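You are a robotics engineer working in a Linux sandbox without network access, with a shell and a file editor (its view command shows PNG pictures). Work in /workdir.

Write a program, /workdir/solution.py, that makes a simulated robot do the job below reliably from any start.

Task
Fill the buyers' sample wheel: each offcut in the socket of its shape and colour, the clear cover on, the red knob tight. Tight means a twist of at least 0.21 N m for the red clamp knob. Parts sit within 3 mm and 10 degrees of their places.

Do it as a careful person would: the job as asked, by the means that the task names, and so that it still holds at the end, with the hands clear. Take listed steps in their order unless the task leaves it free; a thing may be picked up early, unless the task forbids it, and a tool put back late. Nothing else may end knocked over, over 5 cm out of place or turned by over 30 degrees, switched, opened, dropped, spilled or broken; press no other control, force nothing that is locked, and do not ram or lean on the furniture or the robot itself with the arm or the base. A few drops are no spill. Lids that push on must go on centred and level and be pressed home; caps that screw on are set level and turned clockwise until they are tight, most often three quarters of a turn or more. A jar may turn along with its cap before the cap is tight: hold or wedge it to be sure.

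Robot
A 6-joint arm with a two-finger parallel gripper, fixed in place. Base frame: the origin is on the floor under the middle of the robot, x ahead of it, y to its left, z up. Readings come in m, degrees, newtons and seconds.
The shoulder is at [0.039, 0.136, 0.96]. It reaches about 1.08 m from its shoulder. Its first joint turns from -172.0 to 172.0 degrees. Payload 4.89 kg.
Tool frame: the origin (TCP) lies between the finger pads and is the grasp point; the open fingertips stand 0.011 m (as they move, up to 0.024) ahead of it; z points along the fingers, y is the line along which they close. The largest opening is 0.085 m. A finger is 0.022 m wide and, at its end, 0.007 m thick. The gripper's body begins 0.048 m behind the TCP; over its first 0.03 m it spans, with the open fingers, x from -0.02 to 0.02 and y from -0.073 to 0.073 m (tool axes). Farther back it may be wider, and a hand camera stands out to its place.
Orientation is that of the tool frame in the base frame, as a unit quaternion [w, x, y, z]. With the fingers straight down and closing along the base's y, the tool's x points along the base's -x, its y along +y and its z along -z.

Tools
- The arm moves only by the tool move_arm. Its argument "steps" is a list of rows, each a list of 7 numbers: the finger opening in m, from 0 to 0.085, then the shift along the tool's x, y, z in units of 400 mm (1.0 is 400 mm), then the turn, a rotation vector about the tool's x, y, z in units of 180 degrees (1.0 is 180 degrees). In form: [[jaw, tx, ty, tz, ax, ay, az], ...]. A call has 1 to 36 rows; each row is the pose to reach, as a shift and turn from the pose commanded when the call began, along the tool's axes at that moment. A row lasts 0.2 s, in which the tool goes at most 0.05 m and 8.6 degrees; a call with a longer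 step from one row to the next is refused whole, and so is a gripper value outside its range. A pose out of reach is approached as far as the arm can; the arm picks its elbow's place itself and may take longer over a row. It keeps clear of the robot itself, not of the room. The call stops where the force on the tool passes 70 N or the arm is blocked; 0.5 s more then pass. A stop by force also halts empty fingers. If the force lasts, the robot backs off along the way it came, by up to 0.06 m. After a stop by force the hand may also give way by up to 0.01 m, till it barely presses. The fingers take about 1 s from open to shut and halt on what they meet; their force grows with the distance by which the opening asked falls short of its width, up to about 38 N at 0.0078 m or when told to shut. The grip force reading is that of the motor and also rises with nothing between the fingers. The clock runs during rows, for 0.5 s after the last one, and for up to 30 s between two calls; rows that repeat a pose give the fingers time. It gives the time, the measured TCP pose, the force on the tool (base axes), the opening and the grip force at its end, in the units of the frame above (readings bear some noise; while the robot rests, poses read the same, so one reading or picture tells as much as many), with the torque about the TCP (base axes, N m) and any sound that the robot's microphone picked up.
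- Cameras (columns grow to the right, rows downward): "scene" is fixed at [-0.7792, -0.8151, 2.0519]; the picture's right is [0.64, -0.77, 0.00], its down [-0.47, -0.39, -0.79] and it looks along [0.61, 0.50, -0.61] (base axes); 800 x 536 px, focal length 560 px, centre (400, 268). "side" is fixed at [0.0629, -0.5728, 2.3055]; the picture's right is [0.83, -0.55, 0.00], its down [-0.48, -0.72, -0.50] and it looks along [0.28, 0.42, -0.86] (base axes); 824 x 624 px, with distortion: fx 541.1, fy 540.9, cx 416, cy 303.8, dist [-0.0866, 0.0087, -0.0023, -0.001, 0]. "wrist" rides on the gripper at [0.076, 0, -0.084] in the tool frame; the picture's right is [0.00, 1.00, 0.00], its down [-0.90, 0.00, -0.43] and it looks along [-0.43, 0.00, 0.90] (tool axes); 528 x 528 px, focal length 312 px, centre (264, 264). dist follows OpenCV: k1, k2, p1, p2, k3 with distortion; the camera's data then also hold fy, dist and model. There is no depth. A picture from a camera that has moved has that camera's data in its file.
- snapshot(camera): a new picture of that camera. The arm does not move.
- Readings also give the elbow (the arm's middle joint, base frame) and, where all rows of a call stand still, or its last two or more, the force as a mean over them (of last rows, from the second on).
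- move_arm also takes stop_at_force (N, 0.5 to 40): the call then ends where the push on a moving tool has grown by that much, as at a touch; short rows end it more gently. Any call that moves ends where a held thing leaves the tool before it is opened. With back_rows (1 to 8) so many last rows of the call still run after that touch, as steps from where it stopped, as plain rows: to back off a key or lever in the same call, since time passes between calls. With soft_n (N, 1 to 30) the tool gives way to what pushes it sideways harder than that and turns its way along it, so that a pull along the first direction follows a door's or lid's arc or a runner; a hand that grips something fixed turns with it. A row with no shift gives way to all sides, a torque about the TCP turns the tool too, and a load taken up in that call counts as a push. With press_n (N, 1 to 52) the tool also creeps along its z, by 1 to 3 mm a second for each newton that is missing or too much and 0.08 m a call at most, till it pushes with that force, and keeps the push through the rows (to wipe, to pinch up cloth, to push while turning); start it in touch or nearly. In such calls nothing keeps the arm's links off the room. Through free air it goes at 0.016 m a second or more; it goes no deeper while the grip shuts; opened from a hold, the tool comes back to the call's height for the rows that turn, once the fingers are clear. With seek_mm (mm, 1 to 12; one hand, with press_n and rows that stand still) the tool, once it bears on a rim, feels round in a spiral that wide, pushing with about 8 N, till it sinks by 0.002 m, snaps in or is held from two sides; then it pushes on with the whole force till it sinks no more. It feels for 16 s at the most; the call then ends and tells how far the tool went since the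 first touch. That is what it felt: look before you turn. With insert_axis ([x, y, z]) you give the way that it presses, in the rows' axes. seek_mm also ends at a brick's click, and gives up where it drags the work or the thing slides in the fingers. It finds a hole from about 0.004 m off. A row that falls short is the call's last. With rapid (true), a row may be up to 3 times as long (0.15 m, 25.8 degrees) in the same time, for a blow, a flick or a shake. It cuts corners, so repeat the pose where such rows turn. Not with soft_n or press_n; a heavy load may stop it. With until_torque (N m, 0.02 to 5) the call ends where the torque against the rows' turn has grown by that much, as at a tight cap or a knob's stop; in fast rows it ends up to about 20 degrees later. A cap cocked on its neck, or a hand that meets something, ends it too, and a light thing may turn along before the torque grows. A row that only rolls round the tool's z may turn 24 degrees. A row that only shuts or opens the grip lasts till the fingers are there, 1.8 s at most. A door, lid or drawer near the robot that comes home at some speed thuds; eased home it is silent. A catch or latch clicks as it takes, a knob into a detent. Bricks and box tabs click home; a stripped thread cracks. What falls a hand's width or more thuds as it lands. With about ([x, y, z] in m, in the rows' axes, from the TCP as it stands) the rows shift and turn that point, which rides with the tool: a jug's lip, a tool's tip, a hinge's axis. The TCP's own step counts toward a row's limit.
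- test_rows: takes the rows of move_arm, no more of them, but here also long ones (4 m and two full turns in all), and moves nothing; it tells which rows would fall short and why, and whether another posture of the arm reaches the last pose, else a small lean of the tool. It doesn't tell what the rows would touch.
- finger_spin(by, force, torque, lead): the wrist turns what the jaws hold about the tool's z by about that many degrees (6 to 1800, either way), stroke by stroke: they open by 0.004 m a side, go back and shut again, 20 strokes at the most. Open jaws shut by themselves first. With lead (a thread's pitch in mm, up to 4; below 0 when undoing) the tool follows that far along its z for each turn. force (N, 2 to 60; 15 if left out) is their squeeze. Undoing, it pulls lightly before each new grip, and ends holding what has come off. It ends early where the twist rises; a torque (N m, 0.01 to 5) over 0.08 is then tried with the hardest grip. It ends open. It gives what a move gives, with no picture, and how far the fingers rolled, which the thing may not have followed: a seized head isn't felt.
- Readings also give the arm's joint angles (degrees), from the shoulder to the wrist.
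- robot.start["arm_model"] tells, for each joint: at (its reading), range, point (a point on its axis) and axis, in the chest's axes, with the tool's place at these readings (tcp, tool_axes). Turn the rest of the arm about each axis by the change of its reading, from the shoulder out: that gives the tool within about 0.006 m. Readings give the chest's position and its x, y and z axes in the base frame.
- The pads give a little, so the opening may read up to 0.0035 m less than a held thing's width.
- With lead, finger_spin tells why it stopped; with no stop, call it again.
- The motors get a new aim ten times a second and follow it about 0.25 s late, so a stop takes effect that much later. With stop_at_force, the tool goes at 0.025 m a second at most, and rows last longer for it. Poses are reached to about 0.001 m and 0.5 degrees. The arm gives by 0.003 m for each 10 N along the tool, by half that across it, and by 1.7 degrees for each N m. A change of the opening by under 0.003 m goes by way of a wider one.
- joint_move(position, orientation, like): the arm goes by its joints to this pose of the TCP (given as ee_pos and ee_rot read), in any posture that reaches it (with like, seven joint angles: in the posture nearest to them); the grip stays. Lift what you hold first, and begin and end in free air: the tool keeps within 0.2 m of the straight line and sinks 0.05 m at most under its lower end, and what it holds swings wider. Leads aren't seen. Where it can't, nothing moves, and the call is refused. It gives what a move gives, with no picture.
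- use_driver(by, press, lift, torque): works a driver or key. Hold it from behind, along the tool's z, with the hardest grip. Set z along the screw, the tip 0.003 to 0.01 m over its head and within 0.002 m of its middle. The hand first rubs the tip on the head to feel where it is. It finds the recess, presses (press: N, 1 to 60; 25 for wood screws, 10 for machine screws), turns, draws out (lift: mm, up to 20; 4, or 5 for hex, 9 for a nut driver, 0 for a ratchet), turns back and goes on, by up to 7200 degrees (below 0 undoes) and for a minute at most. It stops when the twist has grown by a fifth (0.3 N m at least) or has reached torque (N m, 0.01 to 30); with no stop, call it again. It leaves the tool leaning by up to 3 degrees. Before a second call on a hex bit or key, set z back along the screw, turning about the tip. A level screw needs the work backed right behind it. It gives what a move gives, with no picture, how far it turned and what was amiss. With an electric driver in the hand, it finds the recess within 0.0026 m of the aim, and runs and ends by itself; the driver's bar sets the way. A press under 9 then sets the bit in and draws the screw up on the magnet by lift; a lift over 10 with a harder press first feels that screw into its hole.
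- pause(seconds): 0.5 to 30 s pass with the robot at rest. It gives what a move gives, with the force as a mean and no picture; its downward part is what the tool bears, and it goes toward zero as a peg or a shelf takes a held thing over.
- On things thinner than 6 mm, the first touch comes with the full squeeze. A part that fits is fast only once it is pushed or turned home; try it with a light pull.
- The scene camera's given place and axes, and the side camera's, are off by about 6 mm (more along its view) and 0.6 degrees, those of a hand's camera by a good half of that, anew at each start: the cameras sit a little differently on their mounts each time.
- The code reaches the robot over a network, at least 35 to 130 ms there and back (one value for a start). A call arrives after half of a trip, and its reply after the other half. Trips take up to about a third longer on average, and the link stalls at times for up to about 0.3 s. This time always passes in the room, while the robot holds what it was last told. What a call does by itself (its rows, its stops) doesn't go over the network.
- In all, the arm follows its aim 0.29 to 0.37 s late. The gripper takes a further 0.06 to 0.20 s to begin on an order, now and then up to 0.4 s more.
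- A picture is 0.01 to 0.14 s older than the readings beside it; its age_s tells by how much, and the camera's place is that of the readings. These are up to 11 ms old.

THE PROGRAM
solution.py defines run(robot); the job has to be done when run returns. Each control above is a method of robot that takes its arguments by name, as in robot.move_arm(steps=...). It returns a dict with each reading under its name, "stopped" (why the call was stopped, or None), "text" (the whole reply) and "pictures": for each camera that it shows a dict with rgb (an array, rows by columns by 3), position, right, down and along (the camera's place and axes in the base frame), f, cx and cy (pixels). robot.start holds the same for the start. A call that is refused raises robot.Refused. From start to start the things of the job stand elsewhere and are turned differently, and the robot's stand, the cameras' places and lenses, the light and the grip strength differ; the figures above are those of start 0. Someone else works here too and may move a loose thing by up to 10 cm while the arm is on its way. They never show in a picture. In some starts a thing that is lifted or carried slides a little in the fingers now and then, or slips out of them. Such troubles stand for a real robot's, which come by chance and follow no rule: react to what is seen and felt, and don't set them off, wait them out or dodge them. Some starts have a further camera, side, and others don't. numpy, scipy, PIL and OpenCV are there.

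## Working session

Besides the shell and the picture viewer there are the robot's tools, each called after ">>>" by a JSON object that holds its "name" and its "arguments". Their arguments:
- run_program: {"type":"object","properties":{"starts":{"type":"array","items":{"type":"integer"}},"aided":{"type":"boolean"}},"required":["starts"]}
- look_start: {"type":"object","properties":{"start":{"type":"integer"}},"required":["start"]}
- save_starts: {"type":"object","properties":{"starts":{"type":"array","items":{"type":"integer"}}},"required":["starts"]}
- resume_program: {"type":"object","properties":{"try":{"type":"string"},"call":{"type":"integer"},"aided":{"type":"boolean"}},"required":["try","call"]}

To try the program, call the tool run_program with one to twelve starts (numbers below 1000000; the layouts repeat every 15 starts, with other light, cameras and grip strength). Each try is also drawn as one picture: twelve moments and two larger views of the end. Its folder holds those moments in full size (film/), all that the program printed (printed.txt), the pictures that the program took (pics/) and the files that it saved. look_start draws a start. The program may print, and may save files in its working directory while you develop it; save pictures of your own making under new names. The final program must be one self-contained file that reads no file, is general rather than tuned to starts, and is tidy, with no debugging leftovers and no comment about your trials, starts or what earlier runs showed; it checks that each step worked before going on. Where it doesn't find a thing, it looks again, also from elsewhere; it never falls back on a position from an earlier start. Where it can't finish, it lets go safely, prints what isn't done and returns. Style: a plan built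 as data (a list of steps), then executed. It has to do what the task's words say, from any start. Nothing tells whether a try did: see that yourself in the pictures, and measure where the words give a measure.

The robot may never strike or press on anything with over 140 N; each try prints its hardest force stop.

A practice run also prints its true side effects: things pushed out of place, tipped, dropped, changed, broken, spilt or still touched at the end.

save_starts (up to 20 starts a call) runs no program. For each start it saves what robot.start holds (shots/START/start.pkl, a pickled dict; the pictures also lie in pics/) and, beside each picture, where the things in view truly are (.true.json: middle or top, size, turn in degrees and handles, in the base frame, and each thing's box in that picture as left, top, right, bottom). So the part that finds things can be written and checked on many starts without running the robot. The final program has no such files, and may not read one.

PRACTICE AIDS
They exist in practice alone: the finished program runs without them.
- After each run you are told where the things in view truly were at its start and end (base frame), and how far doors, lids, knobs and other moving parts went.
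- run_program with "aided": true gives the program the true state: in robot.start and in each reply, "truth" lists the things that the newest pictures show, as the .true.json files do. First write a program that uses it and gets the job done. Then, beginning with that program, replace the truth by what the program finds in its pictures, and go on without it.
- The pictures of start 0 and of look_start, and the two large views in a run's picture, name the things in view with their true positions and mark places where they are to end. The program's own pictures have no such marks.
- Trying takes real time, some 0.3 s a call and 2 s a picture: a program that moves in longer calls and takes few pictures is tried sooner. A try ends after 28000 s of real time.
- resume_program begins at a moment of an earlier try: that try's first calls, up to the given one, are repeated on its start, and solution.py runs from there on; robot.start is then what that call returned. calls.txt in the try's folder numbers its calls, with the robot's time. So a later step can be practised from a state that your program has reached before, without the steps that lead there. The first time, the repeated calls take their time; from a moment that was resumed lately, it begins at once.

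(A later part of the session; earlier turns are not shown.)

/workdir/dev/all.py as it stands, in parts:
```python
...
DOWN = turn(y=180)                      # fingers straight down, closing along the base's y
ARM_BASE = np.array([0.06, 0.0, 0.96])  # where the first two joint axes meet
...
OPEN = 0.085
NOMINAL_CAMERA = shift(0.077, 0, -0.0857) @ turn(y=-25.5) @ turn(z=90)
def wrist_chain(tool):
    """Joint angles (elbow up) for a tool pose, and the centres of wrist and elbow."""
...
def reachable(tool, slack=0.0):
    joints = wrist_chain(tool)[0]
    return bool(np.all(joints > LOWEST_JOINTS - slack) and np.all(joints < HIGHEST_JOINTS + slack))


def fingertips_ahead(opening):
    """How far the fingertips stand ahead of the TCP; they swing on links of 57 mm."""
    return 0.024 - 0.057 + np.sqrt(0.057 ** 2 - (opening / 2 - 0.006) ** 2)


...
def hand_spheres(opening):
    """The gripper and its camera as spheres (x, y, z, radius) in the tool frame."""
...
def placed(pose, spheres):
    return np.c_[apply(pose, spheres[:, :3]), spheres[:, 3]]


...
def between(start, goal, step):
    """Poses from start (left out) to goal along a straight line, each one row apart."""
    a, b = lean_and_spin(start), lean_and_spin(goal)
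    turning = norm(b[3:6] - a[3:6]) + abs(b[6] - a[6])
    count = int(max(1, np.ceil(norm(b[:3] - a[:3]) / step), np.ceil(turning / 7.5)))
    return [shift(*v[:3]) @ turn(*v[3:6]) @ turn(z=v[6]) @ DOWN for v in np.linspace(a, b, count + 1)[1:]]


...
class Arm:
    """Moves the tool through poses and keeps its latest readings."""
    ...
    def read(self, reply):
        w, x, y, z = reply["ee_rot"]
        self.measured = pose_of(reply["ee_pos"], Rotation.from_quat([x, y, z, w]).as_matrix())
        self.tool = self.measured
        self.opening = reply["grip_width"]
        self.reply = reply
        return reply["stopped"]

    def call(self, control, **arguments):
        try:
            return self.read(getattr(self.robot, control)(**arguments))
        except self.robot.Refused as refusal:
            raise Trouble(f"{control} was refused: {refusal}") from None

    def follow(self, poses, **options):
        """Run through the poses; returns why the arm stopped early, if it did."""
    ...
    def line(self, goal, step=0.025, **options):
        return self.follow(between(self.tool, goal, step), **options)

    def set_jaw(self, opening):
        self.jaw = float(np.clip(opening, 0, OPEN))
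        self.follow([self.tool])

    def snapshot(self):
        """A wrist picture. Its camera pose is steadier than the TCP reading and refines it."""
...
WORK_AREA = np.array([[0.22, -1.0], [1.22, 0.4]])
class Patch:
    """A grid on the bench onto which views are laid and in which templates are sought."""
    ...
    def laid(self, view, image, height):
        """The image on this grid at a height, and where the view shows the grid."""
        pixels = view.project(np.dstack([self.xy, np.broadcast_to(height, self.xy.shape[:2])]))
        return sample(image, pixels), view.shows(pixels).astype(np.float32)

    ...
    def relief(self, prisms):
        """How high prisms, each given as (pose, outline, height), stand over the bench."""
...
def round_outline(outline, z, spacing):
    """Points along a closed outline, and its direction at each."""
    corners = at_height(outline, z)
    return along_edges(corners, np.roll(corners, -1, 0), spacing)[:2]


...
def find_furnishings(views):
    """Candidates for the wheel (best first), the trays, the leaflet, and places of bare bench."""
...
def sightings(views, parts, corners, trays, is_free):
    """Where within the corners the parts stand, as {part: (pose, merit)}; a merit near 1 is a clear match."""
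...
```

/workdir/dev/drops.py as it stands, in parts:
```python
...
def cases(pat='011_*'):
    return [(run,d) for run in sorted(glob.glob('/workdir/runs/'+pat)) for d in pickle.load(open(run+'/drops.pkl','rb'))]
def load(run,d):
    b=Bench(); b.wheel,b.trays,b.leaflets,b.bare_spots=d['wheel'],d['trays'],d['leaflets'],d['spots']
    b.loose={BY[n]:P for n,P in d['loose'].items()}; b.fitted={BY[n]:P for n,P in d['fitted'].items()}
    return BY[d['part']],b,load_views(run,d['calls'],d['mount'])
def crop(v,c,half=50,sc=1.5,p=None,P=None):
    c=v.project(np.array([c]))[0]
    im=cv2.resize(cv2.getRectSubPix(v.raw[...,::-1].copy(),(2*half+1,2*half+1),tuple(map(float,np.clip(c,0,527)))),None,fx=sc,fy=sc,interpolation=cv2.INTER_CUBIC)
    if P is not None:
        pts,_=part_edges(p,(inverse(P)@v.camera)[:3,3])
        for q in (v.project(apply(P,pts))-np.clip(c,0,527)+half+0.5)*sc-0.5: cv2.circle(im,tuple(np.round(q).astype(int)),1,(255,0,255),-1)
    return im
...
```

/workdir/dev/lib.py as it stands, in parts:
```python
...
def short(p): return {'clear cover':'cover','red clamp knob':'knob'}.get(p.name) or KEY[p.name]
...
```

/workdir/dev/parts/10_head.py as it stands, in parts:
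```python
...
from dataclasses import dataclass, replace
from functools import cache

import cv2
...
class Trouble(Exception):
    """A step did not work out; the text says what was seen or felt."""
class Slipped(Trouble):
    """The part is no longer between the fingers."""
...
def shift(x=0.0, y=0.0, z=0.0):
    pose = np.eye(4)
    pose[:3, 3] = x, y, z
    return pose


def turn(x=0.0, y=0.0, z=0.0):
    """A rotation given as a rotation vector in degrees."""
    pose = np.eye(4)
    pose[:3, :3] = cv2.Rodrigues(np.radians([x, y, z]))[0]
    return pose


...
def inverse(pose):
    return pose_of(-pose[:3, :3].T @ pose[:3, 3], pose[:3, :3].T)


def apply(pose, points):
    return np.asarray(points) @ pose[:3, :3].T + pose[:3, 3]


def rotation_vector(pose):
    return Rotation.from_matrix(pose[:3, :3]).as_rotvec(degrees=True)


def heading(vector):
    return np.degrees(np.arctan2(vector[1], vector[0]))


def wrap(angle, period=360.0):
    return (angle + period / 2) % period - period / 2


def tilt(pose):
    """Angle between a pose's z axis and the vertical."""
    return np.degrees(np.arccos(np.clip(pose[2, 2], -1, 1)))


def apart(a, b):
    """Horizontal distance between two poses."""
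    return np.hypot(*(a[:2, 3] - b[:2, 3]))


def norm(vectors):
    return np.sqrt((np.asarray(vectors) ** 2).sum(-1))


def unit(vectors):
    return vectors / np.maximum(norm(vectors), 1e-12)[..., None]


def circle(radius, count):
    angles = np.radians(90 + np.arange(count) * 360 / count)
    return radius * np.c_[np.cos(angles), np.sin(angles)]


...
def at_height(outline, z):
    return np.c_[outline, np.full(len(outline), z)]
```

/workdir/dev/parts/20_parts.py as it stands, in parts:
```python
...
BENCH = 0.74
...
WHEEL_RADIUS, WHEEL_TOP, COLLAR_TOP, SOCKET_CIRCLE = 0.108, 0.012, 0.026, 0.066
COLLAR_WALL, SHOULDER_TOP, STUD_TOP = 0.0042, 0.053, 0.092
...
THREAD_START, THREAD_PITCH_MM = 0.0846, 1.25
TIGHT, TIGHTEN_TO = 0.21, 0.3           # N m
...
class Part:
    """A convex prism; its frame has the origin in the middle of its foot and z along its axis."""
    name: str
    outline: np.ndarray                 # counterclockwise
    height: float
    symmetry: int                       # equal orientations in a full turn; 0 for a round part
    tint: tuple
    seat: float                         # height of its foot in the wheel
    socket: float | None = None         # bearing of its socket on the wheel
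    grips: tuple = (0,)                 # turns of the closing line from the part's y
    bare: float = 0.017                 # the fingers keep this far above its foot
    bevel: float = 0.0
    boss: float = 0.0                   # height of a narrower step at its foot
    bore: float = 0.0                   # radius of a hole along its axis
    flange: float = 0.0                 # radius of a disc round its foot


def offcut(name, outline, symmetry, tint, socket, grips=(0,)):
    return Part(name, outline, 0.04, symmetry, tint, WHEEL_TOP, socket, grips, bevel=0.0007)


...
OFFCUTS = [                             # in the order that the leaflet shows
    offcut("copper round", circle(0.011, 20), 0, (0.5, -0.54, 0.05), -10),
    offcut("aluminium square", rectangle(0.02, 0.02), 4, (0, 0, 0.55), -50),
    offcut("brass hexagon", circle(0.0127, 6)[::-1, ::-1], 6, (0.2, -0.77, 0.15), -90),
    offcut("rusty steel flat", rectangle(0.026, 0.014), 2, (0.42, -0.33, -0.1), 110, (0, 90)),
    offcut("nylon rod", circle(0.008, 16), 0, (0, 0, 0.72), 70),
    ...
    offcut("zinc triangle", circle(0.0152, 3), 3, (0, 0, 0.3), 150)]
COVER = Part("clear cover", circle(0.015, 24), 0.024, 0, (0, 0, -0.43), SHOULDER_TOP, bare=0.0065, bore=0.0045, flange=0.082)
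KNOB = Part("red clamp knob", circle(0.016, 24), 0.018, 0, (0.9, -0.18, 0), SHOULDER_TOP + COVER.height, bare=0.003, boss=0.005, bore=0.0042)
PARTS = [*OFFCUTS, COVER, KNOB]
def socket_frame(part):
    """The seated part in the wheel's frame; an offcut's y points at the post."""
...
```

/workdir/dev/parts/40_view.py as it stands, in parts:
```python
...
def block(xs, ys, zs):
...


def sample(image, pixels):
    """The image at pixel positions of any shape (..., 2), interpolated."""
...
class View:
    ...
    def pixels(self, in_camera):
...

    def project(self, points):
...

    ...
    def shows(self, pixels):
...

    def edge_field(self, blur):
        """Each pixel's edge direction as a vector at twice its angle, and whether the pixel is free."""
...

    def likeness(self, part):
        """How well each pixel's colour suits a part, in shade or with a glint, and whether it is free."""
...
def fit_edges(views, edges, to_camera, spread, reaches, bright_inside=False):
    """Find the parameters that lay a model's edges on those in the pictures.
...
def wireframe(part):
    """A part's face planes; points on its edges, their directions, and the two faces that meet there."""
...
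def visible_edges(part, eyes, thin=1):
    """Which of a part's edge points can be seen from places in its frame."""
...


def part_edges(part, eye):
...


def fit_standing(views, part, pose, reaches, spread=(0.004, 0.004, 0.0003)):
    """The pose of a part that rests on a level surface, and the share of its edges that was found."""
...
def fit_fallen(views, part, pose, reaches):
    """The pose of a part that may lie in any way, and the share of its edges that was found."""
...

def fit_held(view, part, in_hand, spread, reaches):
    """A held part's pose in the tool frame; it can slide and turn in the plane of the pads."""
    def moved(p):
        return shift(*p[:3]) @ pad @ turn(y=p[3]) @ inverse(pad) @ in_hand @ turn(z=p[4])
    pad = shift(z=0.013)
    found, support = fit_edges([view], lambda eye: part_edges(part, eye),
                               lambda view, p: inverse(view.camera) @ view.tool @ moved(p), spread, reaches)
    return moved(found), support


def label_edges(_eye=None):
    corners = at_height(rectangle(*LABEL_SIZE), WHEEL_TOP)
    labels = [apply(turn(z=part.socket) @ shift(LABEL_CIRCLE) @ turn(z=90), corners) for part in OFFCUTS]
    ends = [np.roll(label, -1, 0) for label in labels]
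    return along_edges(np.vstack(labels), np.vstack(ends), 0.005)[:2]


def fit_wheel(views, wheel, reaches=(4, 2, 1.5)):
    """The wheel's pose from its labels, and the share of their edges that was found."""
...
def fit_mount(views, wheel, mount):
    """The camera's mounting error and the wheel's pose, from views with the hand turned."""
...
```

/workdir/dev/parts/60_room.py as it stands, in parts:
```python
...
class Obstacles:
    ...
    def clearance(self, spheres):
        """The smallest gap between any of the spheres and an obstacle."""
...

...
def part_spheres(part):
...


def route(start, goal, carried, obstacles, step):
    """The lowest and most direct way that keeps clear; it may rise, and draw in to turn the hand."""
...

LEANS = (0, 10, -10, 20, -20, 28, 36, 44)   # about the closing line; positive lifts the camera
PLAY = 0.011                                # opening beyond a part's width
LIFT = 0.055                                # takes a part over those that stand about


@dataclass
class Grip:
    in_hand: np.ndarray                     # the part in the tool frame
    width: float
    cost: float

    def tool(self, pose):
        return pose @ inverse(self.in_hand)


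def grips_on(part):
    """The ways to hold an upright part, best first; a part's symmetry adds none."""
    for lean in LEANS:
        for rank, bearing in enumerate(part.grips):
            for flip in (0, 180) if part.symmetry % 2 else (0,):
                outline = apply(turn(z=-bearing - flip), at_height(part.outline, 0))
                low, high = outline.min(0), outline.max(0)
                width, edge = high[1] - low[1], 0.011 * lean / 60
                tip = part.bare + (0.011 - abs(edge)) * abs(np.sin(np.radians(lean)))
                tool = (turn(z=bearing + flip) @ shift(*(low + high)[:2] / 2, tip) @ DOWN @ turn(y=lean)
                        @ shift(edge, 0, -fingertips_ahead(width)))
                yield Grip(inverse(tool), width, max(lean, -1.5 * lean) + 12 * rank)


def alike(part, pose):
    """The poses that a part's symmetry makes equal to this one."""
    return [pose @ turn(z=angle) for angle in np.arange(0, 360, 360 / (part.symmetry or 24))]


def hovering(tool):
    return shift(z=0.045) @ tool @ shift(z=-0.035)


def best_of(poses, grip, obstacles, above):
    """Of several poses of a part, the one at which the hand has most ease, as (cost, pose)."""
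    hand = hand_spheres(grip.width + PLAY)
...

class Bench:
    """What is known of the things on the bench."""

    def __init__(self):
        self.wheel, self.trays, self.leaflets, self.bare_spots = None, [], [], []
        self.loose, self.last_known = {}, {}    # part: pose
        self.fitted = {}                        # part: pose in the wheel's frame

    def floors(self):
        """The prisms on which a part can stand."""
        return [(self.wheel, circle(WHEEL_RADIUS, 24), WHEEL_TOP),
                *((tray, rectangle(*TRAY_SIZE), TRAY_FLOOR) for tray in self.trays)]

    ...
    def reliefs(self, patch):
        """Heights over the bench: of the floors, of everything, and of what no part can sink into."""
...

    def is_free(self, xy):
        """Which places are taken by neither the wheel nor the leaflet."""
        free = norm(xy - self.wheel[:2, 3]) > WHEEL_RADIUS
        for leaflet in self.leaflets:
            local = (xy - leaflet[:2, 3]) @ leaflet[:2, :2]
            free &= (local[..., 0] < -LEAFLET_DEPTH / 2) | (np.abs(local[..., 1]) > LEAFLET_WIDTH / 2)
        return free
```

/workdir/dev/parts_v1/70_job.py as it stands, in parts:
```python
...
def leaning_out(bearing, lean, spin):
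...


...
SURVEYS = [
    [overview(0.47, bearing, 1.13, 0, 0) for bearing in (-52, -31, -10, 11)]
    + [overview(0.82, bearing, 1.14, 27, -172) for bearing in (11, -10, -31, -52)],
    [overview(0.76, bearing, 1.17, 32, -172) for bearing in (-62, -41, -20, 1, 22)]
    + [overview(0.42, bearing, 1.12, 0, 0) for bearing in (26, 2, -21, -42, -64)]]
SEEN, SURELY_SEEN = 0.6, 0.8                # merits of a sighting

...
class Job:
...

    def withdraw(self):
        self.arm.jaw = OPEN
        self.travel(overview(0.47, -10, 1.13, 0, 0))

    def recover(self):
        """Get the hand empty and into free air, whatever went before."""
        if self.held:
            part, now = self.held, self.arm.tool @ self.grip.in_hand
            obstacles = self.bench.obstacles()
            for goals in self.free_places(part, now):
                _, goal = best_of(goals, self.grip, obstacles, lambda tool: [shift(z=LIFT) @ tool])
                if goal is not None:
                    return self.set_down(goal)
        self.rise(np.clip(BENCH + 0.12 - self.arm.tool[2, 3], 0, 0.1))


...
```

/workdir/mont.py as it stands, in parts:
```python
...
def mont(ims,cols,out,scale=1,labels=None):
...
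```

```bash
cd /workdir && cat > dev/parts/55_fallen.py <<'E'
# ---------------------------------------------------------------------------- parts that have slid or fallen

RANDOM = np.random.default_rng(0)


def match(views, part, poses, blur):
    """How well a part at each of many poses agrees with the views, in its edges and its colour."""
    thin = 1 + int(blur)
    points, directions = (np.float32(values[::thin].T) for values in wireframe(part)[1:3])
    ring = round_outline(part.outline * 0.6, 0, 0.008)[0]
    core = np.float32(np.vstack([ring + [0, 0, share * part.height] for share in (0.12, 0.5, 0.88)]).T)
    edges, colour = np.zeros((2, 3, len(poses)))
    for view in views:
        relative = np.float32(inverse(view.camera) @ poses)
        axes, origin = relative[:, :3, :3], relative[:, :3, 3:]
        seen = visible_edges(part, -(axes * origin).sum(1), thin)
        spots, along = (values.swapaxes(1, 2)[seen] for values in (axes @ points + origin, axes @ directions))
        u, v = (along[:, :2] * spots[:, 2:] - spots[:, :2] * along[:, 2:]).T
        cosine, sine, free = sample(view.edge_field(blur), view.pixels(spots)).T
        agreement = (cosine * (u * u - v * v) + sine * 2 * u * v) / (u * u + v * v + 1e-4)
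        edges += [np.bincount(seen.nonzero()[0], weights, len(poses)) for weights in (agreement, free, None)]
        like = sample(view.likeness(part), view.pixels((axes @ core + origin).swapaxes(1, 2))).mean(1)
        colour += [*like.T, np.ones(len(poses))]
    least = min(0.4, 1.6 / len(views))
    edges, colour = (total / np.maximum(shown, least * count) for total, shown, count in (edges, colour))
    return edges + 0.6 * (colour - 0.7)


def merit_of(views, part, fit):
    """A fit's pose and its merit, which is above 1 for a clear match."""
    pose, support = fit
    return pose, match(views, part, pose[None], 0.6)[0] + 0.4 * support


def verify(views, part, pose):
    """A part's pose refined where it is expected, and the merit of that."""
    return merit_of(views, part, fit_standing(views, part, pose, (4, 3, 2, 1.5)))


def nudges(parameters):
    """Many pose changes, each from three shifts and three turns."""
    poses = np.tile(np.eye(4), (len(parameters), 1, 1))
    poses[:, :3, :3] = Rotation.from_rotvec(parameters[:, 3:], degrees=True).as_matrix()
    poses[:, :3, 3] = parameters[:, :3]
    return poses


def evolve(poses, merit, freedoms, keep):
    """Improve the best of many poses by random steps along the freedoms, in ever finer rounds."""
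    merits = np.concatenate([merit(batch, 2.0) for batch in np.array_split(poses, len(poses) // 5000 + 1)])
    for blur, scale in ((2.0, 1), (2.0, 0.8), (1.2, 0.7), (1.2, 0.5), (1.2, 0.4), (0.6, 0.3), (0.6, 0.2)):
        poses = poses[np.argsort(-merits)[:keep]]
        steps = RANDOM.normal(0, scale, (keep, 40, len(freedoms))) @ freedoms
        steps[:, 0] = 0
        trials = np.repeat(poses, 40, 0) @ nudges(steps.reshape(-1, 6))
        merits = merit(trials, blur).reshape(keep, 40)
        poses, merits = trials[40 * np.arange(keep) + merits.argmax(1)], merits.max(1)
        keep = int(keep * 0.53) + 1
    return poses[np.argsort(-merits)]


def find_held(view, part, in_hand, roll):
    """A held part's pose in the tool frame; it may have slid, pitched and (by some degrees) rolled."""
    middle = shift(*apply(in_hand, [0, 0, part.height / 2]))
    rest = inverse(middle) @ in_hand
    freedoms = np.array([[0.001, 0, 0, 0, 0, 0], [0, 0, 0.0012, 0, 0, 0], [0, 0, 0, 0, 3, 0],
                         [0, 0, 0, *in_hand[:3, 2] * roll / 4]])
    slides = RANDOM.uniform(-0.002, 0.022, (2500, 1)) * np.r_[-view.tool[2, :3] * [1, 0, 1], 0, 0, 0]
    starts = middle @ nudges(slides + RANDOM.normal(0, 3.5, (2500, 4)) @ freedoms)
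    slid = evolve(starts, lambda poses, blur: match([view], part, view.tool @ poses @ rest, blur), freedoms, 20)[0]
    fits = [fit_held(view, part, guess) for guess in (in_hand, slid @ rest)]
    stay, move = (merit_of([view], part, (view.tool @ pose, support))[1] for pose, support in fits)
    return fits[int(move > stay + 0.08)][0]


def resting_turns(part):
    """The orientations in which a part is likely to come to rest, apart from their heading."""
    if part.flange:
        return [np.eye(4)]
    normals = wireframe(part)[0][:2] if len(part.outline) < 8 else [(0, 1), (0, -1)]
    return [np.eye(4), turn(x=180), *(turn(x=90) @ turn(z=-90 - heading(normal)) for normal in normals)]


def turned_over(part, pose):
    return pose @ shift(z=part.height) @ turn(y=180)


def corners_of(part, pose):
    return apply(pose, np.vstack([at_height(part.outline, 0), at_height(part.outline, part.height)]))


def settled(part, pose, floor):
    """The pose made to stand or lie exactly on the floor, if it nearly does; an offcut's top is up."""
    if part in OFFCUTS and tilt(pose) > 90:
        pose = turned_over(part, pose)
    off, middle = wrap(tilt(pose), 90), shift(*apply(pose, [0, 0, part.height / 2]))
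    level = middle @ turn(*unit(np.cross(pose[:3, 2], [0, 0, 1])) * off) @ inverse(middle) @ pose
    gap = corners_of(part, level)[:, 2].min() - floor
    return shift(z=-gap) @ level if abs(off) < 7 and abs(gap) < 0.003 else pose


def find_fallen(views, part, corners, bench):
    """The best pose of a part within the corners, standing, lying or leaning, and its merit."""
    patch, middle, count = Patch(corners, 0.002), shift(z=part.height / 2), 60000
    floors, tops, solid = bench.reliefs(patch)
    hull = apply(inverse(middle), part_spheres(part)[::2, :3]).T

    def under(relief, xy):
        return BENCH + sample(relief, (xy - corners[0])[..., ::-1] / patch.cell)

    def lift(relief, poses):
        """How far each pose must rise to rest on a relief."""
        points = (poses[:, :3, :3] @ hull + poses[:, :3, 3:]).swapaxes(1, 2)
        return (under(relief, points[..., :2]) - points[..., 2]).max(1)

    def misfit(poses):
        return 30 * (np.maximum(lift(solid, poses), 0) + np.maximum(-lift(tops, poses) - 0.004, 0))

    chance = 1e-9
    for height in (floors + 0.01, floors + 0.02, tops + 0.012):
        like = sum(patch.laid(view, view.likeness(part), BENCH + height)[0] for view in views)
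        like = cv2.blur(like[..., 0] / np.maximum(like[..., 1], 1.5), (5, 5))
        chance = np.maximum(chance, np.float64(like) ** 6 * (solid < height))
    places = RANDOM.choice(patch.xy.reshape(-1, 2), count, p=chance.ravel() / chance.sum())
    headings = RANDOM.random((count, 1)) * [0, 0, 360]
    leans = RANDOM.normal(0, [0, 0, 0, 15, 15, 0], (count, 6)) * (RANDOM.random((count, 1)) < 0.4)
    poses = nudges(np.c_[at_height(places, BENCH), headings]) @ nudges(leans) @ RANDOM.choice(resting_turns(part), count)
    poses[0::2, 2, 3] += lift(solid, poses[0::2])
    poses[1::2, 2, 3] += lift(cv2.erode(tops, np.ones((5, 5))), poses[1::2])
    poses = evolve(poses, lambda poses, blur: match(views, part, poses @ inverse(middle), blur) - misfit(poses),
                   np.diag([0.002, 0.002, 0.002, 7, 7, 12 * bool(part.symmetry)]), 400)
    fits = [merit_of(views, part, fit_fallen(views, part, pose @ inverse(middle), (3, 2, 1.5))) for pose in poses]
    pose, _ = max(fits, key=lambda fit: fit[1] - misfit(fit[0][None] @ middle)[0])
    pose, merit = verify(views, part, settled(part, pose, under(floors, (pose @ middle)[:2, 3])))
    return pose, merit - misfit(pose[None] @ middle)[0]


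E
python - <<'E'
p='/workdir/dev/parts/40_view.py'; s=open(p).read()
old=s[s.index('def fit_held(view'):s.index('def label_edges')]
new='''def fit_held(view, part, in_hand):
    """A held part's pose in the tool frame, and the share of its edges that was found."""
    def moved(p):
        return shift(*p[:3]) @ pad @ turn(y=p[3]) @ inverse(pad) @ in_hand @ turn(z=p[4])
    pad = shift(z=0.013)
    found, support = fit_edges([view], lambda eye: part_edges(part, eye),
                               lambda view, p: inverse(view.camera) @ view.tool @ moved(p),
                               [0.0005, 0.0002, 0.0003, 0.3, 1.5 if part.symmetry else 0.01], (3, 2, 1.5))
    return moved(found), support


'''
s=s.replace(old,new); open(p,'w').write(s)

p='/workdir/dev/parts/20_parts.py'; s=open(p).read()
s=s.replace("    seat: float                         # height of its foot in the wheel\n","    seat: float                         # height of its foot when it has been put on the wheel\n    rim: float                          # height of what its foot has to get past on the way there\n")
s=s.replace("tint, WHEEL_TOP, socket, grips","tint, WHEEL_TOP, COLLAR_TOP, socket, grips")
old=s[s.index('COVER = Part('):s.index('PARTS = ')]
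new='''COVER = Part("clear cover", circle(0.015, 24), 0.024, 0, (0, 0, -0.43), SHOULDER_TOP, STUD_TOP,
             bare=0.0065, bore=0.0045, flange=0.082)
KNOB = Part("red clamp knob", circle(0.016, 24), 0.018, 0, (0.9, -0.18, 0), THREAD_START, STUD_TOP,
            bare=0.003, boss=0.005, bore=0.0042)
'''
s=s.replace(old,new); open(p,'w').write(s)

p='/workdir/dev/parts/60_room.py'; s=open(p).read()
old=s[s.index('LEANS = '):s.index('class Bench:')]
new='''LEANS = (0, 10, -10, 20, -20, 28, 36, 44)   # about the closing line; positive lifts the camera
PLAY = 0.011                                # opening beyond a part's width
LIFT = 0.066                                # takes a part well over those that stand about
HALF_PAD = 0.011


@dataclass
class Grip:
    in_hand: np.ndarray                     # the part in the tool frame
    width: float
    cost: float
    exact: bool = False                     # the pads square the part up, as is needed to insert it

    def tool(self, pose):
        return pose @ inverse(self.in_hand)


def extent(part, bearing):
    outline = apply(turn(z=-bearing), at_height(part.outline, 0))
    return outline.min(0), outline.max(0)


def upright_grips(part, bearings, exact):
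    """Ways to hold a standing part near its top, with the closing line at these turns from its y."""
    for lean in LEANS:
        for bearing in bearings:
            low, high = extent(part, bearing)
            width, edge = high[1] - low[1], HALF_PAD * lean / 60
            tip = part.bare + (HALF_PAD - abs(edge)) * abs(np.sin(np.radians(lean)))
            tool = (turn(z=bearing) @ shift(*(low + high)[:2] / 2, tip) @ DOWN @ turn(y=lean)
                    @ shift(edge, 0, -fingertips_ahead(width)))
            yield Grip(inverse(tool), width, max(lean, -1.5 * lean) + abs(wrap(bearing, 180)) / 7.5, exact)


def exact_grips(part):
    return upright_grips(part, [*part.grips, *(bearing + 180 for bearing in part.grips if part.symmetry % 2)], True)


def lying_grips(part, pose):
    """Ways to hold a fallen part: across it, leaning toward one of its ends, or from end to end."""
    upward = heading(pose[2, :2])
    across = [(upward, 90 + side * lean, 0) for lean in (0, 10, 20, 30, 40, 50, 60) for side in (-1, 1)]
    lengthwise = [(upward + swing, 90, 90) for swing in (0, 20, -20, 40, -40) if not part.flange]
    for (bearing, lean, roll), gap, spin in product(across + lengthwise, (0.002, 0.005, 0.009), (0, 180)):
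        low, high = extent(part, bearing)
        sine, cosine = HALF_PAD * np.sin(np.radians(lean)), HALF_PAD * np.cos(np.radians(lean))
        reached = apply(turn(z=-bearing), round_outline(part.outline, 0, 0.001)[0])
        reached = reached[reached[:, 0] > low[0] + gap + 0.001, 1]
        unreached = high[1] - low[1] - np.ptp(reached)
        width = part.height if roll else high[1] - low[1]
        along = np.clip(part.height / 2 - cosine, *np.sort([0.004 + sine, part.height - 0.004 - sine]))
        tool = (turn(z=bearing) @ shift(low[0] + gap + abs(cosine), (low[1] + high[1]) / 2, along) @ turn(x=roll)
                @ DOWN @ turn(y=lean) @ turn(z=spin) @ shift(z=-fingertips_ahead(width)))
        if roll or unreached < 0.005:
            yield Grip(inverse(tool), width, 20 + abs(lean - 90) / 4 + 2000 * gap + (0 if roll else 5000 * unreached))


def alike(part, pose):
    """The poses that a part's symmetry makes equal to this one."""
    return [pose @ turn(z=angle) for angle in np.arange(0, 360, 360 / (part.symmetry or 24))]


def stood_on(spots, part, _grip):
    """A part's poses when it is stood on one of the spots; an offcut may stand on either end."""
    poses = [shift(*spot, BENCH) @ turn(z=yaw) for spot in spots for yaw in range(0, 360, 15)]
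    return poses + [turned_over(part, pose) for pose in poses if part in OFFCUTS]


def laid_on(spots, part, grip):
    """A part's poses when it is laid on one of the spots with the hand above it."""
    flat = turn(y=-90) @ turn(z=-heading(-grip.in_hand[2, :2])) @ shift(z=-part.height / 2)
    height = BENCH - corners_of(part, flat)[:, 2].min()
    return [shift(*spot, height) @ turn(z=yaw) @ flat for spot in spots for yaw in range(0, 360, 15)
            if not part.flange]


def raised(tool, height):
    """The tool moved up in the plane of its pads."""
    return shift(*unit([0, 0, 1] - tool[2, 1] * tool[:3, 1]) * height) @ tool


def hovering(tool):
    return raised(tool, 0.045) @ shift(z=-0.035)


def best_of(poses, grip, obstacles, above=lambda tool: [shift(z=LIFT) @ tool]):
    """Of several poses of a part, the one at which the hand has most ease, as (cost, pose)."""
    hand = hand_spheres(grip.width + PLAY)
    options = [(np.inf, None)]
    for pose in poses:
        tool = grip.tool(pose)
        if tool[2, 2] > -0.25 or abs(tool[2, 1]) > 0.3:
            continue
        if obstacles.room(tool, hand) > 0.0012 and all(obstacles.room(on_way, hand) > 0.0012 for on_way in above(tool)):
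            room, joints = obstacles.room(raised(tool, 0.005), hand), wrist_chain(tool)[0]
            strain = abs(joints[5]) / 40 + max(0, 30 - joints[2]) / 2 + 60 * abs(tool[2, 1])
            options.append((4000 * max(0, 0.007 - room) + strain, pose))
    return min(options, key=lambda option: option[0])


def plan_move(part, pose, grips, goals, obstacles):
    """The best grip that takes a part from its pose down onto one of goals(grip), and the pose for it."""
    best = np.inf, None
    for grip in sorted(grips, key=lambda grip: grip.cost):
        if grip.cost < best[0]:
            cost, pick = best_of(alike(part, pose), grip, obstacles, lambda tool: [
                shift(z=LIFT) @ tool, hovering(tool), raised(tool, 0.015), raised(tool, 0.03)])
            if grip.cost + cost < best[0]:
                cost += grip.cost + best_of(goals(grip), grip, obstacles)[0]
                best = min(best, (cost, (grip, pick)), key=lambda option: option[0])
    return best[1]


'''
s=s.replace(old,new)
s=s.replace('''    def is_free(self, xy):''','''    def free_spots(self, part, near):
        """Some places on the bare bench near a pose, in easy reach and with room all round."""
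        spots = self.bare_spots[np.abs(norm(self.bare_spots - ARM_BASE[:2]) - 0.63) < 0.15]
        obstacles = self.obstacles(without=part)
        ring = np.vstack([circle(radius, 36) for radius in np.arange(0.04 + part.flange, 0, -0.03)])
        spheres = np.c_[at_height(ring, BENCH + 0.021), np.full(len(ring), 0.02)]
        free = (spot for spot in spots[np.argsort(norm(spots - near[:2, 3]))]
                if obstacles.clearance(placed(shift(*spot), spheres)) > 0)
        return list(islice(free, 0, 30, 10))

    def is_free(self, xy):''')
open(p,'w').write(s)
p='/workdir/dev/parts/10_head.py'; s=open(p).read()
s=s.replace("from functools import cache\n","from functools import cache, partial\nfrom itertools import islice, product\n")
open(p,'w').write(s)

p='/workdir/dev/parts/70_job.py'; s=open(p).read()
head=s[:s.index('SEEN, SURELY_SEEN')]
body='''ALL_ROUND = (-165, -90, 0, 90)              # spins of the hand that show a place from four sides
SEEN, SURELY_SEEN = 0.6, 0.8                # merits of a sighting
CONFIRMED, FOUND = 0.65, 0.85               # merits of a match where a part is expected, and anywhere
NEARLY_HOME = 0.004


def around(pose, reach):
    return pose[:2, 3] + np.array([[-reach], [reach]])


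def nearest_alike(part, pose, model):
    """The pose, turned by the part's symmetry to agree best with a model pose."""
    off = heading((inverse(model) @ pose)[:3, 0])
    return pose @ turn(z=(wrap(off, 360 / part.symmetry) if part.symmetry else 0) - off)


def stayed(now, before, distance):
    change = inverse(before) @ now
    return norm(change[:3, 3]) < distance and norm(rotation_vector(change)) < 12


class Job:
    """The skills that the plan is made of. Each checks its result and raises Trouble if it is amiss."""

    def __init__(self, robot):
        self.arm, self.bench = Arm(robot), Bench()
        self.held, self.grip = None, None
        self.misses = 0                     # grips that have failed since the last one that held

    # ---- moving

    def carried(self):
        """The spheres of the hand and of the part in it, which may slide down on the way."""
        hand = hand_spheres(max(self.arm.jaw, self.arm.opening))
        if not self.held:
            return hand
        slid = shift(*self.arm.tool[2, :3] * -0.01) @ self.grip.in_hand
        return np.vstack([hand, placed(slid, part_spheres(self.held))])

    def held_pose(self):
        return self.arm.tool @ self.grip.in_hand

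    def check_hold(self):
        if self.held and self.arm.opening < self.grip.width - 0.005:
            self.arm.follow([self.arm.tool] * 3)
            if self.arm.opening < 0.007:
                part, self.held = self.held, None
                self.bench.last_known[part] = self.held_pose()
                self.arm.line(shift(z=0.005) @ self.arm.tool)
                raise Slipped(f"the {part.name} left the fingers")

    def go(self, poses):
        stopped = self.arm.follow(poses)
        self.check_hold()
        if stopped:
            raise Trouble(f"the arm was {stopped}")

    def travel(self, goal):
        step = 0.025 if self.held else 0.045
        self.go(route(self.arm.tool, goal, self.carried(), self.bench.obstacles(), step))

    def slide(self, goal):
        self.go(between(self.arm.tool, goal, 0.02))

    def lower(self, goal, force=6):
        """Go down gently; returns whether something was touched."""
        touched = self.arm.line(goal, 0.005, stop_at_force=force)
        self.check_hold()
        return bool(touched)

    def rise(self, height):
        goals = [raised(self.arm.tool, share * height) for share in (1, 0.8, 0.6, 0.4, 0.2)]
        self.slide(next((goal for goal in goals if reachable(goal, 3)), self.arm.tool))

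    # ---- looking

    def look_at(self, point, distance, spins):
        """Views of a point with the hand spun in several ways, each leaning no more than it must."""
        self.arm.jaw = OPEN
        views, obstacles = [], self.bench.obstacles()
        for spin in spins:
            for lean in range(12 if abs(spin) > 135 else 0, 45, 8):
                axes = leaning_out(heading(point - ARM_BASE), lean, spin)
                tool = shift(*point - apply(axes @ NOMINAL_CAMERA, [0, -0.13 * distance, distance])) @ axes
                if obstacles.room(tool, self.carried()) > 0.02:
                    self.travel(tool)
                    views.append(self.arm.snapshot())
                    break
        return views

    def look_at_wheel(self, spins):
        return self.look_at(apply(self.bench.wheel, [0, 0, WHEEL_TOP]), 0.26, spins)

    def survey(self, poses):
        self.arm.jaw = OPEN
        views = []
        for pose in poses:
            self.travel(pose)
            views.append(self.arm.snapshot())
        return views

    def note_parts(self, views, corners, wanted=()):
        """Update the places of the loose parts that are seen standing."""
        bench = self.bench
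        parts = [part for part in PARTS if part not in bench.fitted]
        for part, (pose, merit) in sightings(views, parts, corners, bench.trays, bench.is_free).items():
            if merit > (SEEN if part in wanted else SURELY_SEEN):
                bench.place(part, pose)

    def map_bench(self):
        """Find the wheel, calibrate the camera on it, and find the rest."""
        bench, views = self.bench, []
        for poses in SURVEYS:
            views += self.survey(poses)
            wheels, bench.trays, bench.leaflets, bench.bare_spots = find_furnishings(views)
            if bench.leaflets and any(self.calibrate(wheel) for wheel in wheels):
                _, bench.trays, bench.leaflets, bench.bare_spots = find_furnishings(views)
                self.note_parts(views, WORK_AREA, PARTS)
                return
        bench.wheel = None
        raise Trouble("the wheel or the leaflet behind it was not found")

    def calibrate(self, wheel):
        self.bench.wheel = wheel
        views = self.look_at_wheel(ALL_ROUND)
        mount, wheel, support = fit_mount(views, wheel, self.arm.mount)
        if len(views) < 3 or support < 0.75:
            return False
        self.arm.mount, self.bench.wheel = mount, wheel
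        return True

    def refit_wheel(self, views):
        """Refine the wheel's pose where enough of its labels show; returns the share that does."""
        wheel, support = fit_wheel(views, self.bench.wheel)
        if support > 0.45:
            self.bench.wheel = wheel
        return support

    def check_wheel(self):
        """Views of the wheel, which is found anew if it has been moved."""
        views = self.look_at_wheel((-165, 0))
        if self.refit_wheel(views) > 0.45:
            return views
        for wheel in find_furnishings(views + self.survey(SURVEYS[0]))[0]:
            before, self.bench.wheel = self.bench.wheel, wheel
            views = self.look_at_wheel(ALL_ROUND)
            wheel, support = fit_wheel(views, wheel, (10, 8, 5, 3, 2, 1.5))
            self.bench.wheel = wheel if support > 0.45 else before
            if support > 0.45:
                return views
        raise Trouble("the wheel is not seen")

    def is_at(self, views, part, place):
        """Whether a part is seen at a place in the wheel's frame; a collar hides an offcut's foot."""
        hidden = COLLAR_TOP - WHEEL_TOP if part in OFFCUTS else 0
        shown, home = replace(part, height=part.height - hidden), self.bench.wheel @ place @ shift(z=hidden)
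        pose, merit = merit_of(views, shown, fit_standing(views, shown, home, (4, 3, 2, 1.5), (0.0007, 0.0007, 0.003)))
        return merit > CONFIRMED and stayed(pose, home, NEARLY_HOME)

    def search_near(self, part, place):
        """Look round a place for a part, and for any that it has upset; returns whether it was found."""
        bench, corners = self.bench, around(place, 0.2)
        views = self.look_at(np.r_[place[:2, 3], BENCH + 0.015], 0.28, ALL_ROUND)
        if not views:
            return False
        if apart(place, bench.wheel @ socket_frame(part)) < 0.06:
            self.refit_wheel(views)
            if self.is_at(views, part, socket_frame(part)):
                bench.fitted[part] = socket_frame(part)
                return True
        self.note_parts(views, corners)
        upset = {other: pose for other, pose in bench.loose.items()
                 if apart(pose, place) < 0.12 and verify(views, other, pose)[1] < CONFIRMED}
        bench.loose = {other: pose for other, pose in bench.loose.items() if other not in upset}
        for lost in dict.fromkeys([part, *upset]):
            if lost not in bench.loose:
                pose, merit = find_fallen(views, lost, corners, bench)
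                if merit > FOUND:
                    bench.place(lost, pose)
        found, bench.loose = part in bench.loose, upset | bench.loose
        return found

    def find_again(self, part):
        """Look for a part round its last known place, then all over the bench."""
        if part in self.bench.last_known and self.search_near(part, self.bench.last_known[part]):
            return
        for poses in SURVEYS[::-1]:
            views = self.survey(poses)
            self.note_parts(views, WORK_AREA)
            if part in self.bench.loose or self.search_near(part, find_fallen(views, part, WORK_AREA, self.bench)[0]):
                return
        raise Trouble(f"the {part.name} was not found")

    # ---- picking up and putting down

    def choose_grip(self, part):
        """A grip that takes a part to its place, else one that takes it to where it can be gripped anew."""
        bench = self.bench
        pose, obstacles = bench.loose[part], bench.obstacles(without=part)
        homes, spots = alike(part, bench.wheel @ socket_frame(part)), bench.free_spots(part, pose)
        direct = list(exact_grips(part)) if tilt(pose) < 5 else []
        any_way = [*upright_grips(part, range(0, 360 // (part.symmetry or 24), 15), False)] if tilt(pose) < 45 else []
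        any_way += lying_grips(part, pose) if tilt(pose) > 20 else []
        for grip in direct + any_way:
            grip.cost += 20 * self.misses * RANDOM.random()
        for grips, goals in ((direct, lambda grip: homes), (any_way, partial(stood_on, spots, part)),
                             (any_way, partial(laid_on, spots, part))):
            if move := plan_move(part, pose, grips, goals, obstacles):
                return move
        raise Trouble(f"there is no room to grip the {part.name}")

    def check_on(self, part, pose):
        """A fresh look at a part and its neighbours; returns its pose, or None if it is not seen."""
        bench, views = self.bench, [self.arm.snapshot()]
        self.note_parts(views, around(pose, 0.12), [part])
        guesses = pose, nearest_alike(part, bench.loose.pop(part), pose)
        pose, merit = max((verify(views, part, guess) for guess in guesses), key=lambda fit: fit[1])
        return bench.place(part, pose) if merit > CONFIRMED else None

    def approach(self, part, grip, pose):
        """Bring the open fingers round a part; returns its pose, or None if they did not get there."""
        self.arm.jaw = grip.width + PLAY
        for stop in (hovering, partial(raised, height=0.042)):
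            self.travel(stop(grip.tool(pose)))
            pose, before = self.check_on(part, pose), pose
            if pose is None or not stayed(pose, before, 0.007):
                return None
        self.slide(raised(grip.tool(pose), 0.04))
        touched = self.lower(grip.tool(pose), 4)
        above = self.arm.tool[2, 3] - grip.tool(pose)[2, 3]
        now, merit = verify([self.arm.snapshot()], part, pose)
        if above < 0.003 and merit > 0.5 and stayed(now, pose, 0.004):
            self.slide(shift(z=(above + 0.002) * touched) @ grip.tool(now))
            return now
        self.misses += 1
        del self.bench.loose[part]
        self.rise(LIFT)
        return None

    def pick(self, part):
        """Grip a part and lift it; returns whether it is in the hand."""
        grip, pose = self.choose_grip(part)
        if (pose := self.approach(part, grip, pose)) is None:
            return False
        self.arm.set_jaw(0)
        del self.bench.loose[part]
        if (grip.width - 0.004 if grip.exact else 0.008) < self.arm.opening < grip.width + 0.002:
            view = self.arm.snapshot()
            x, _, z = (inverse(self.arm.tool) @ pose)[:3, 3] - grip.in_hand[:3, 3]
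            self.held, self.misses = part, 0
            self.grip = replace(grip, in_hand=fit_held(view, part, shift(x, 0, z) @ grip.in_hand)[0])
        else:
            self.misses += 1
            self.arm.set_jaw(grip.width + PLAY)
        self.rise(LIFT)
        return bool(self.held)

    def look_in_hand(self):
        view = self.arm.snapshot()
        roll = 15 if self.held.symmetry and not self.grip.exact else 0
        self.grip.in_hand = find_held(view, self.held, self.grip.in_hand, roll)
        return view

    def let_go(self):
        part, self.held = self.held, None
        self.bench.last_known[part] = self.held_pose()
        self.arm.set_jaw(self.grip.width + 0.008)
        self.rise(LIFT)

    def set_down(self):
        """Stand the held part on the bare bench, or lay it there if this grip cannot stand it."""
        part, bench = self.held, self.bench
        self.look_in_hand()
        spots, obstacles = bench.free_spots(part, self.held_pose()), bench.obstacles()
        for stance in (stood_on, laid_on):
            if (goal := best_of(stance(spots, part, self.grip), self.grip, obstacles)[1]) is not None:
                break
        else:
            raise Trouble(f"there is no room to put the {part.name} down")
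        self.travel(self.grip.tool(shift(z=LIFT) @ goal))
        self.look_in_hand()
        self.slide(self.grip.tool(shift(z=0.025) @ goal))
        self.lower(self.grip.tool(shift(z=-0.012) @ goal), 3)
        self.let_go()
        bench.place(part, settled(part, goal, BENCH))

    def insert(self, goal):
        """Lower the held part onto its goal in the wheel's frame, feeling for the hole at the rim."""
        part = self.held

        def tool_at(height):
            return self.grip.tool(self.bench.wheel @ shift(z=height - part.seat) @ goal)

        def short_by():
            return self.held_pose()[2, 3] - BENCH - part.seat

        def is_down():
            if abs(short_by()) > 0.0025:
                self.look_in_hand()
            return short_by() < NEARLY_HOME

        self.travel(tool_at(part.seat + LIFT))
        for height in (part.rim + 0.012, part.rim + 0.004, part.rim + 0.003):
            if self.refit_wheel([self.look_in_hand()]) < 0.15:
                raise Trouble("the wheel is not where it was")
            self.lower(tool_at(height))
        for _ in range(3):
            self.lower(shift(z=-short_by() - 0.004) @ self.arm.tool)
            if is_down():
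                return
            self.arm.call("move_arm", steps=[[0.0] * 7] * 5, press_n=10, seek_mm=4,
                          insert_axis=list(map(float, -self.arm.tool[2, :3])))
            self.check_hold()
            if is_down():
                return
        raise Trouble(f"the {part.name} stopped {short_by() * 1000:.0f} mm short of its seat")

    # ---- the steps

    def fit(self, part):
        """Bring a part to its place on the wheel, by way of a new grip on the bench if need be."""
        bench = self.bench
        for _ in range(12):
            if part in bench.fitted:
                return
            if part not in bench.loose:
                self.find_again(part)
            elif self.pick(part):
                _, home = best_of(alike(part, bench.wheel @ socket_frame(part)), self.grip, bench.obstacles())
                if home is None or not self.grip.exact:
                    self.set_down()
                    continue
                self.insert(inverse(bench.wheel) @ home)
                self.let_go()
                if self.is_at([self.arm.snapshot()], part, socket_frame(part)):
                    bench.fitted[part] = socket_frame(part)
        raise Trouble(f"the {part.name} did not get to its place")

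    def check_offcuts(self):
        views = self.check_wheel()
        for part in OFFCUTS:
            if not self.is_at(views, part, socket_frame(part)):
                self.bench.last_known[part] = self.bench.wheel @ self.bench.fitted.pop(part, socket_frame(part))
                self.fit(part)
                views = self.check_wheel()

    def tighten(self):
        """Screw the knob down from straight above until the twist tells that it is tight."""
        self.fit(KNOB)
        bench, grip = self.bench, next(exact_grips(replace(KNOB, bare=0.005)))
        _, pose = best_of(alike(KNOB, bench.wheel @ bench.fitted[KNOB]), grip, bench.obstacles(without=KNOB),
                          lambda tool: [shift(z=0.025) @ tool])
        if pose is None:
            raise Trouble("the knob cannot be reached from above")
        self.arm.jaw = grip.width + PLAY
        self.travel(shift(z=0.025) @ grip.tool(pose))
        self.arm.snapshot()
        if self.lower(grip.tool(pose), 4):
            raise Trouble("the fingers met something on the way to the knob")
        self.arm.snapshot()
        self.slide(grip.tool(pose))
        for _ in range(8):
            stopped = self.arm.call("finger_spin", by=720, force=20, torque=TIGHTEN_TO, lead=THREAD_PITCH_MM)
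            if stopped:
                break
        self.rise(0.04)
        if "torque asked for" not in (stopped or ""):
            raise Trouble(f"the knob did not get tight: {stopped or 'it kept turning'}")
        bench.fitted[KNOB] = shift(z=COVER.seat + COVER.height)
        if not self.is_at([self.arm.snapshot(), *self.check_wheel()], KNOB, bench.fitted[KNOB]):
            raise Trouble("the knob is tight but not down on the cover")

    def get_clear(self):
        """Get the hand empty and into free air, whatever went before."""
        self.rise(np.clip(BENCH + 0.14 - self.arm.tool[2, 3], 0, 0.1))
        if self.held:
            self.set_down()

    def withdraw(self):
        self.get_clear()
        self.arm.jaw = OPEN
        self.travel(SURVEYS[0][2])


# ---------------------------------------------------------------------------- the plan

@dataclass
class Step:
    stage: int                              # a stage begins only when those before it are done
    goal: str
    skill: object
    arguments: tuple = ()


PLAN = [
    Step(0, "the wheel and the parts found", Job.map_bench),
    *(Step(1, f"the {part.name} in its socket", Job.fit, (part,)) for part in OFFCUTS),
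    Step(2, "all offcuts seen in their sockets", Job.check_offcuts),
    Step(3, "the clear cover on", Job.fit, (COVER,)),
    Step(4, "the red knob on the stud", Job.fit, (KNOB,)),
    Step(5, "the red knob tight", Job.tighten)]
ATTEMPTS, ROUNDS = 4, 2


def carry_out(job, step):
    for _ in range(ATTEMPTS):
        try:
            if job.troubled:
                job.recover()
            step.skill(job, *step.arguments)
            return True
        except Trouble as trouble:
            print(f"{step.goal}: {trouble}")
            job.troubled = trouble
    return False


def run(robot):
    job, left = Job(robot), list(PLAN)
    for stage in sorted({step.stage for step in PLAN}):
        for step in [step for step in PLAN if step.stage == stage] * ROUNDS:
            if step in left and carry_out(job, step):
                left.remove(step)
        if left and left[0].stage == stage:
            break
    carry_out(job, Step(0, "the hand empty and clear", Job.withdraw))
    print("not done: " + "; ".join(step.goal for step in left) if left else "done: the wheel is filled and clamped")
'''
body=body.replace('''    def withdraw(self):
        self.get_clear()
''','''    def recover(self):
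        """After trouble: empty the hand, and unless a part merely slipped, see that the wheel is in place."""
        trouble, self.troubled = self.troubled, None
        self.get_clear()
        if self.bench.wheel is not None and not isinstance(trouble, Slipped):
            self.check_wheel()

    def withdraw(self):
''').replace('''        self.misses = 0                     # grips that have failed since the last one that held
''','''        self.misses = 0                     # grips that have failed since the last one that held
        self.troubled = None                # the trouble that has yet to be recovered from
''')
open(p,'w').write(head+body)
p='/workdir/dev/parts/60_room.py'; s=open(p).read()
s=s.replace('''    def floors(self):''','''    def place(self, part, pose):
        self.loose[part] = self.last_known[part] = pose
        return pose

    def floors(self):''')
open(p,'w').write(s)
E
cd dev; export OMP_NUM_THREADS=1 OPENBLAS_NUM_THREADS=1
cat > t20.py <<'E'
from drops import *
import multiprocessing as mp
cv2.setNumThreads(1)
def mid(p,P): o=p.outline; return apply(P,[*(o.max(0)+o.min(0))/2,p.height/2])
def one(k):
    run,d=cases()[k]; p,b,V=load(run,d); t=d['truth']; c=np.array(t['centre'])
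    t0=time.process_time(); P,m=find_fallen(V,p,around(d['last'],0.2),b); t0=time.process_time()-t0
    e=(mid(p,P)-c)*1e3; tl=tilt(P); b.loose[p]=P
    P2,m2=find_fallen(V,p,around(d['last'],0.2),b)
    class R: start=pickle.load(open(run+'/log.pkl','rb'))[0][2]
    j=Job(R); j.bench=b; t1=time.process_time()
    try:
        g,pk=j.choose_grip(p); T=g.tool(pk); o=b.obstacles(p); sp=b.free_spots(p,P)
        gs='exact' if g.exact else 'stand' if best_of(stood_on(sp,p,g),g,o)[1] is not None else 'lay'
        gs+=' w%.0f c%.0f lean %.0f cam %.1f room %.1f'%(g.width*1e3,g.cost,180-tilt(T),T[2,0],1e3*o.room(T,hand_spheres(g.width+PLAY)))
    except Trouble as x: gs='NOGRIP'
    v=max(V,key=lambda v:v.shows(v.project(c+block([-.02,.02],[-.02,.02],[0]))).sum())
    return '%d %s m %.2f false %.2f e %.1f tilt %.0f/%.0f t %.0f %.1f %s'%(k,short(p)[:5],m,m2,norm(e),tl,t['tilt'],t0,time.process_time()-t1,gs),crop(v,mid(p,P),55,1.6,p,P),'%d %s %.2f'%(k,short(p)[:4],m)
if __name__=='__main__':
    ks=list(map(int,sys.argv[1:])) or range(44)
    R=mp.Pool(2).map(one,ks)
    for r in R: print(r[0])
    mont([r[1] for r in R],min(9,len(R)),'/workdir/v/a.png',1,[r[2] for r in R])
E
time python t20.py
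```

```text
multiprocessing.pool.RemoteTraceback: 
"""
Traceback (most recent call last):
  File "/workdir/dev/t20.py", line 7, in one
    t0=time.process_time(); P,m=find_fallen(V,p,around(d['last'],0.2),b); t0=time.process_time()-t0
                                ~~~~~~~~~~~^^^^^^^^^^^^^^^^^^^^^^^^^^^^^
  File "/workdir/dev/all.py", line 884, in find_fallen
    pose, merit = verify(views, part, settled(part, pose, under(floors, (pose @ middle)[:2, 3])))
                                                          ~~~~~^^^^^^^^^^^^^^^^^^^^^^^^^^^^^^^^
  File "/workdir/dev/all.py", line 859, in under
    return BENCH + sample(relief, (xy - corners[0])[..., ::-1] / patch.cell)
                   ~~~~~~^^^^^^^^^^^^^^^^^^^^^^^^^^^^^^^^^^^^^^^^^^^^^^^^^^^
  File "/workdir/dev/all.py", line 326, in sample
    return values.reshape(-1, *image.shape[2:])[:count].reshape(*pixels.shape[:-1], *image.shape[2:])
           ~~~~~~~~~~~~~~~~~~~~~~~~~~~~~~~~~~~~~~~~~~~~~~~~~~~~^^^^^^^^^^^^^^^^^^^^^^^^^^^^^^^^^^^^^^
TypeError: reshape() takes exactly 1 argument (0 given)
"""

The above exception was the direct cause of the following exception:

Traceback (most recent call last):
  File "/workdir/dev/t20.py", line 21, in <module>
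    R=mp.Pool(2).map(one,ks)
TypeError: reshape() takes exactly 1 argument (0 given)

real	0m27.646s
user	0m39.617s
sys	0m0.650s
```

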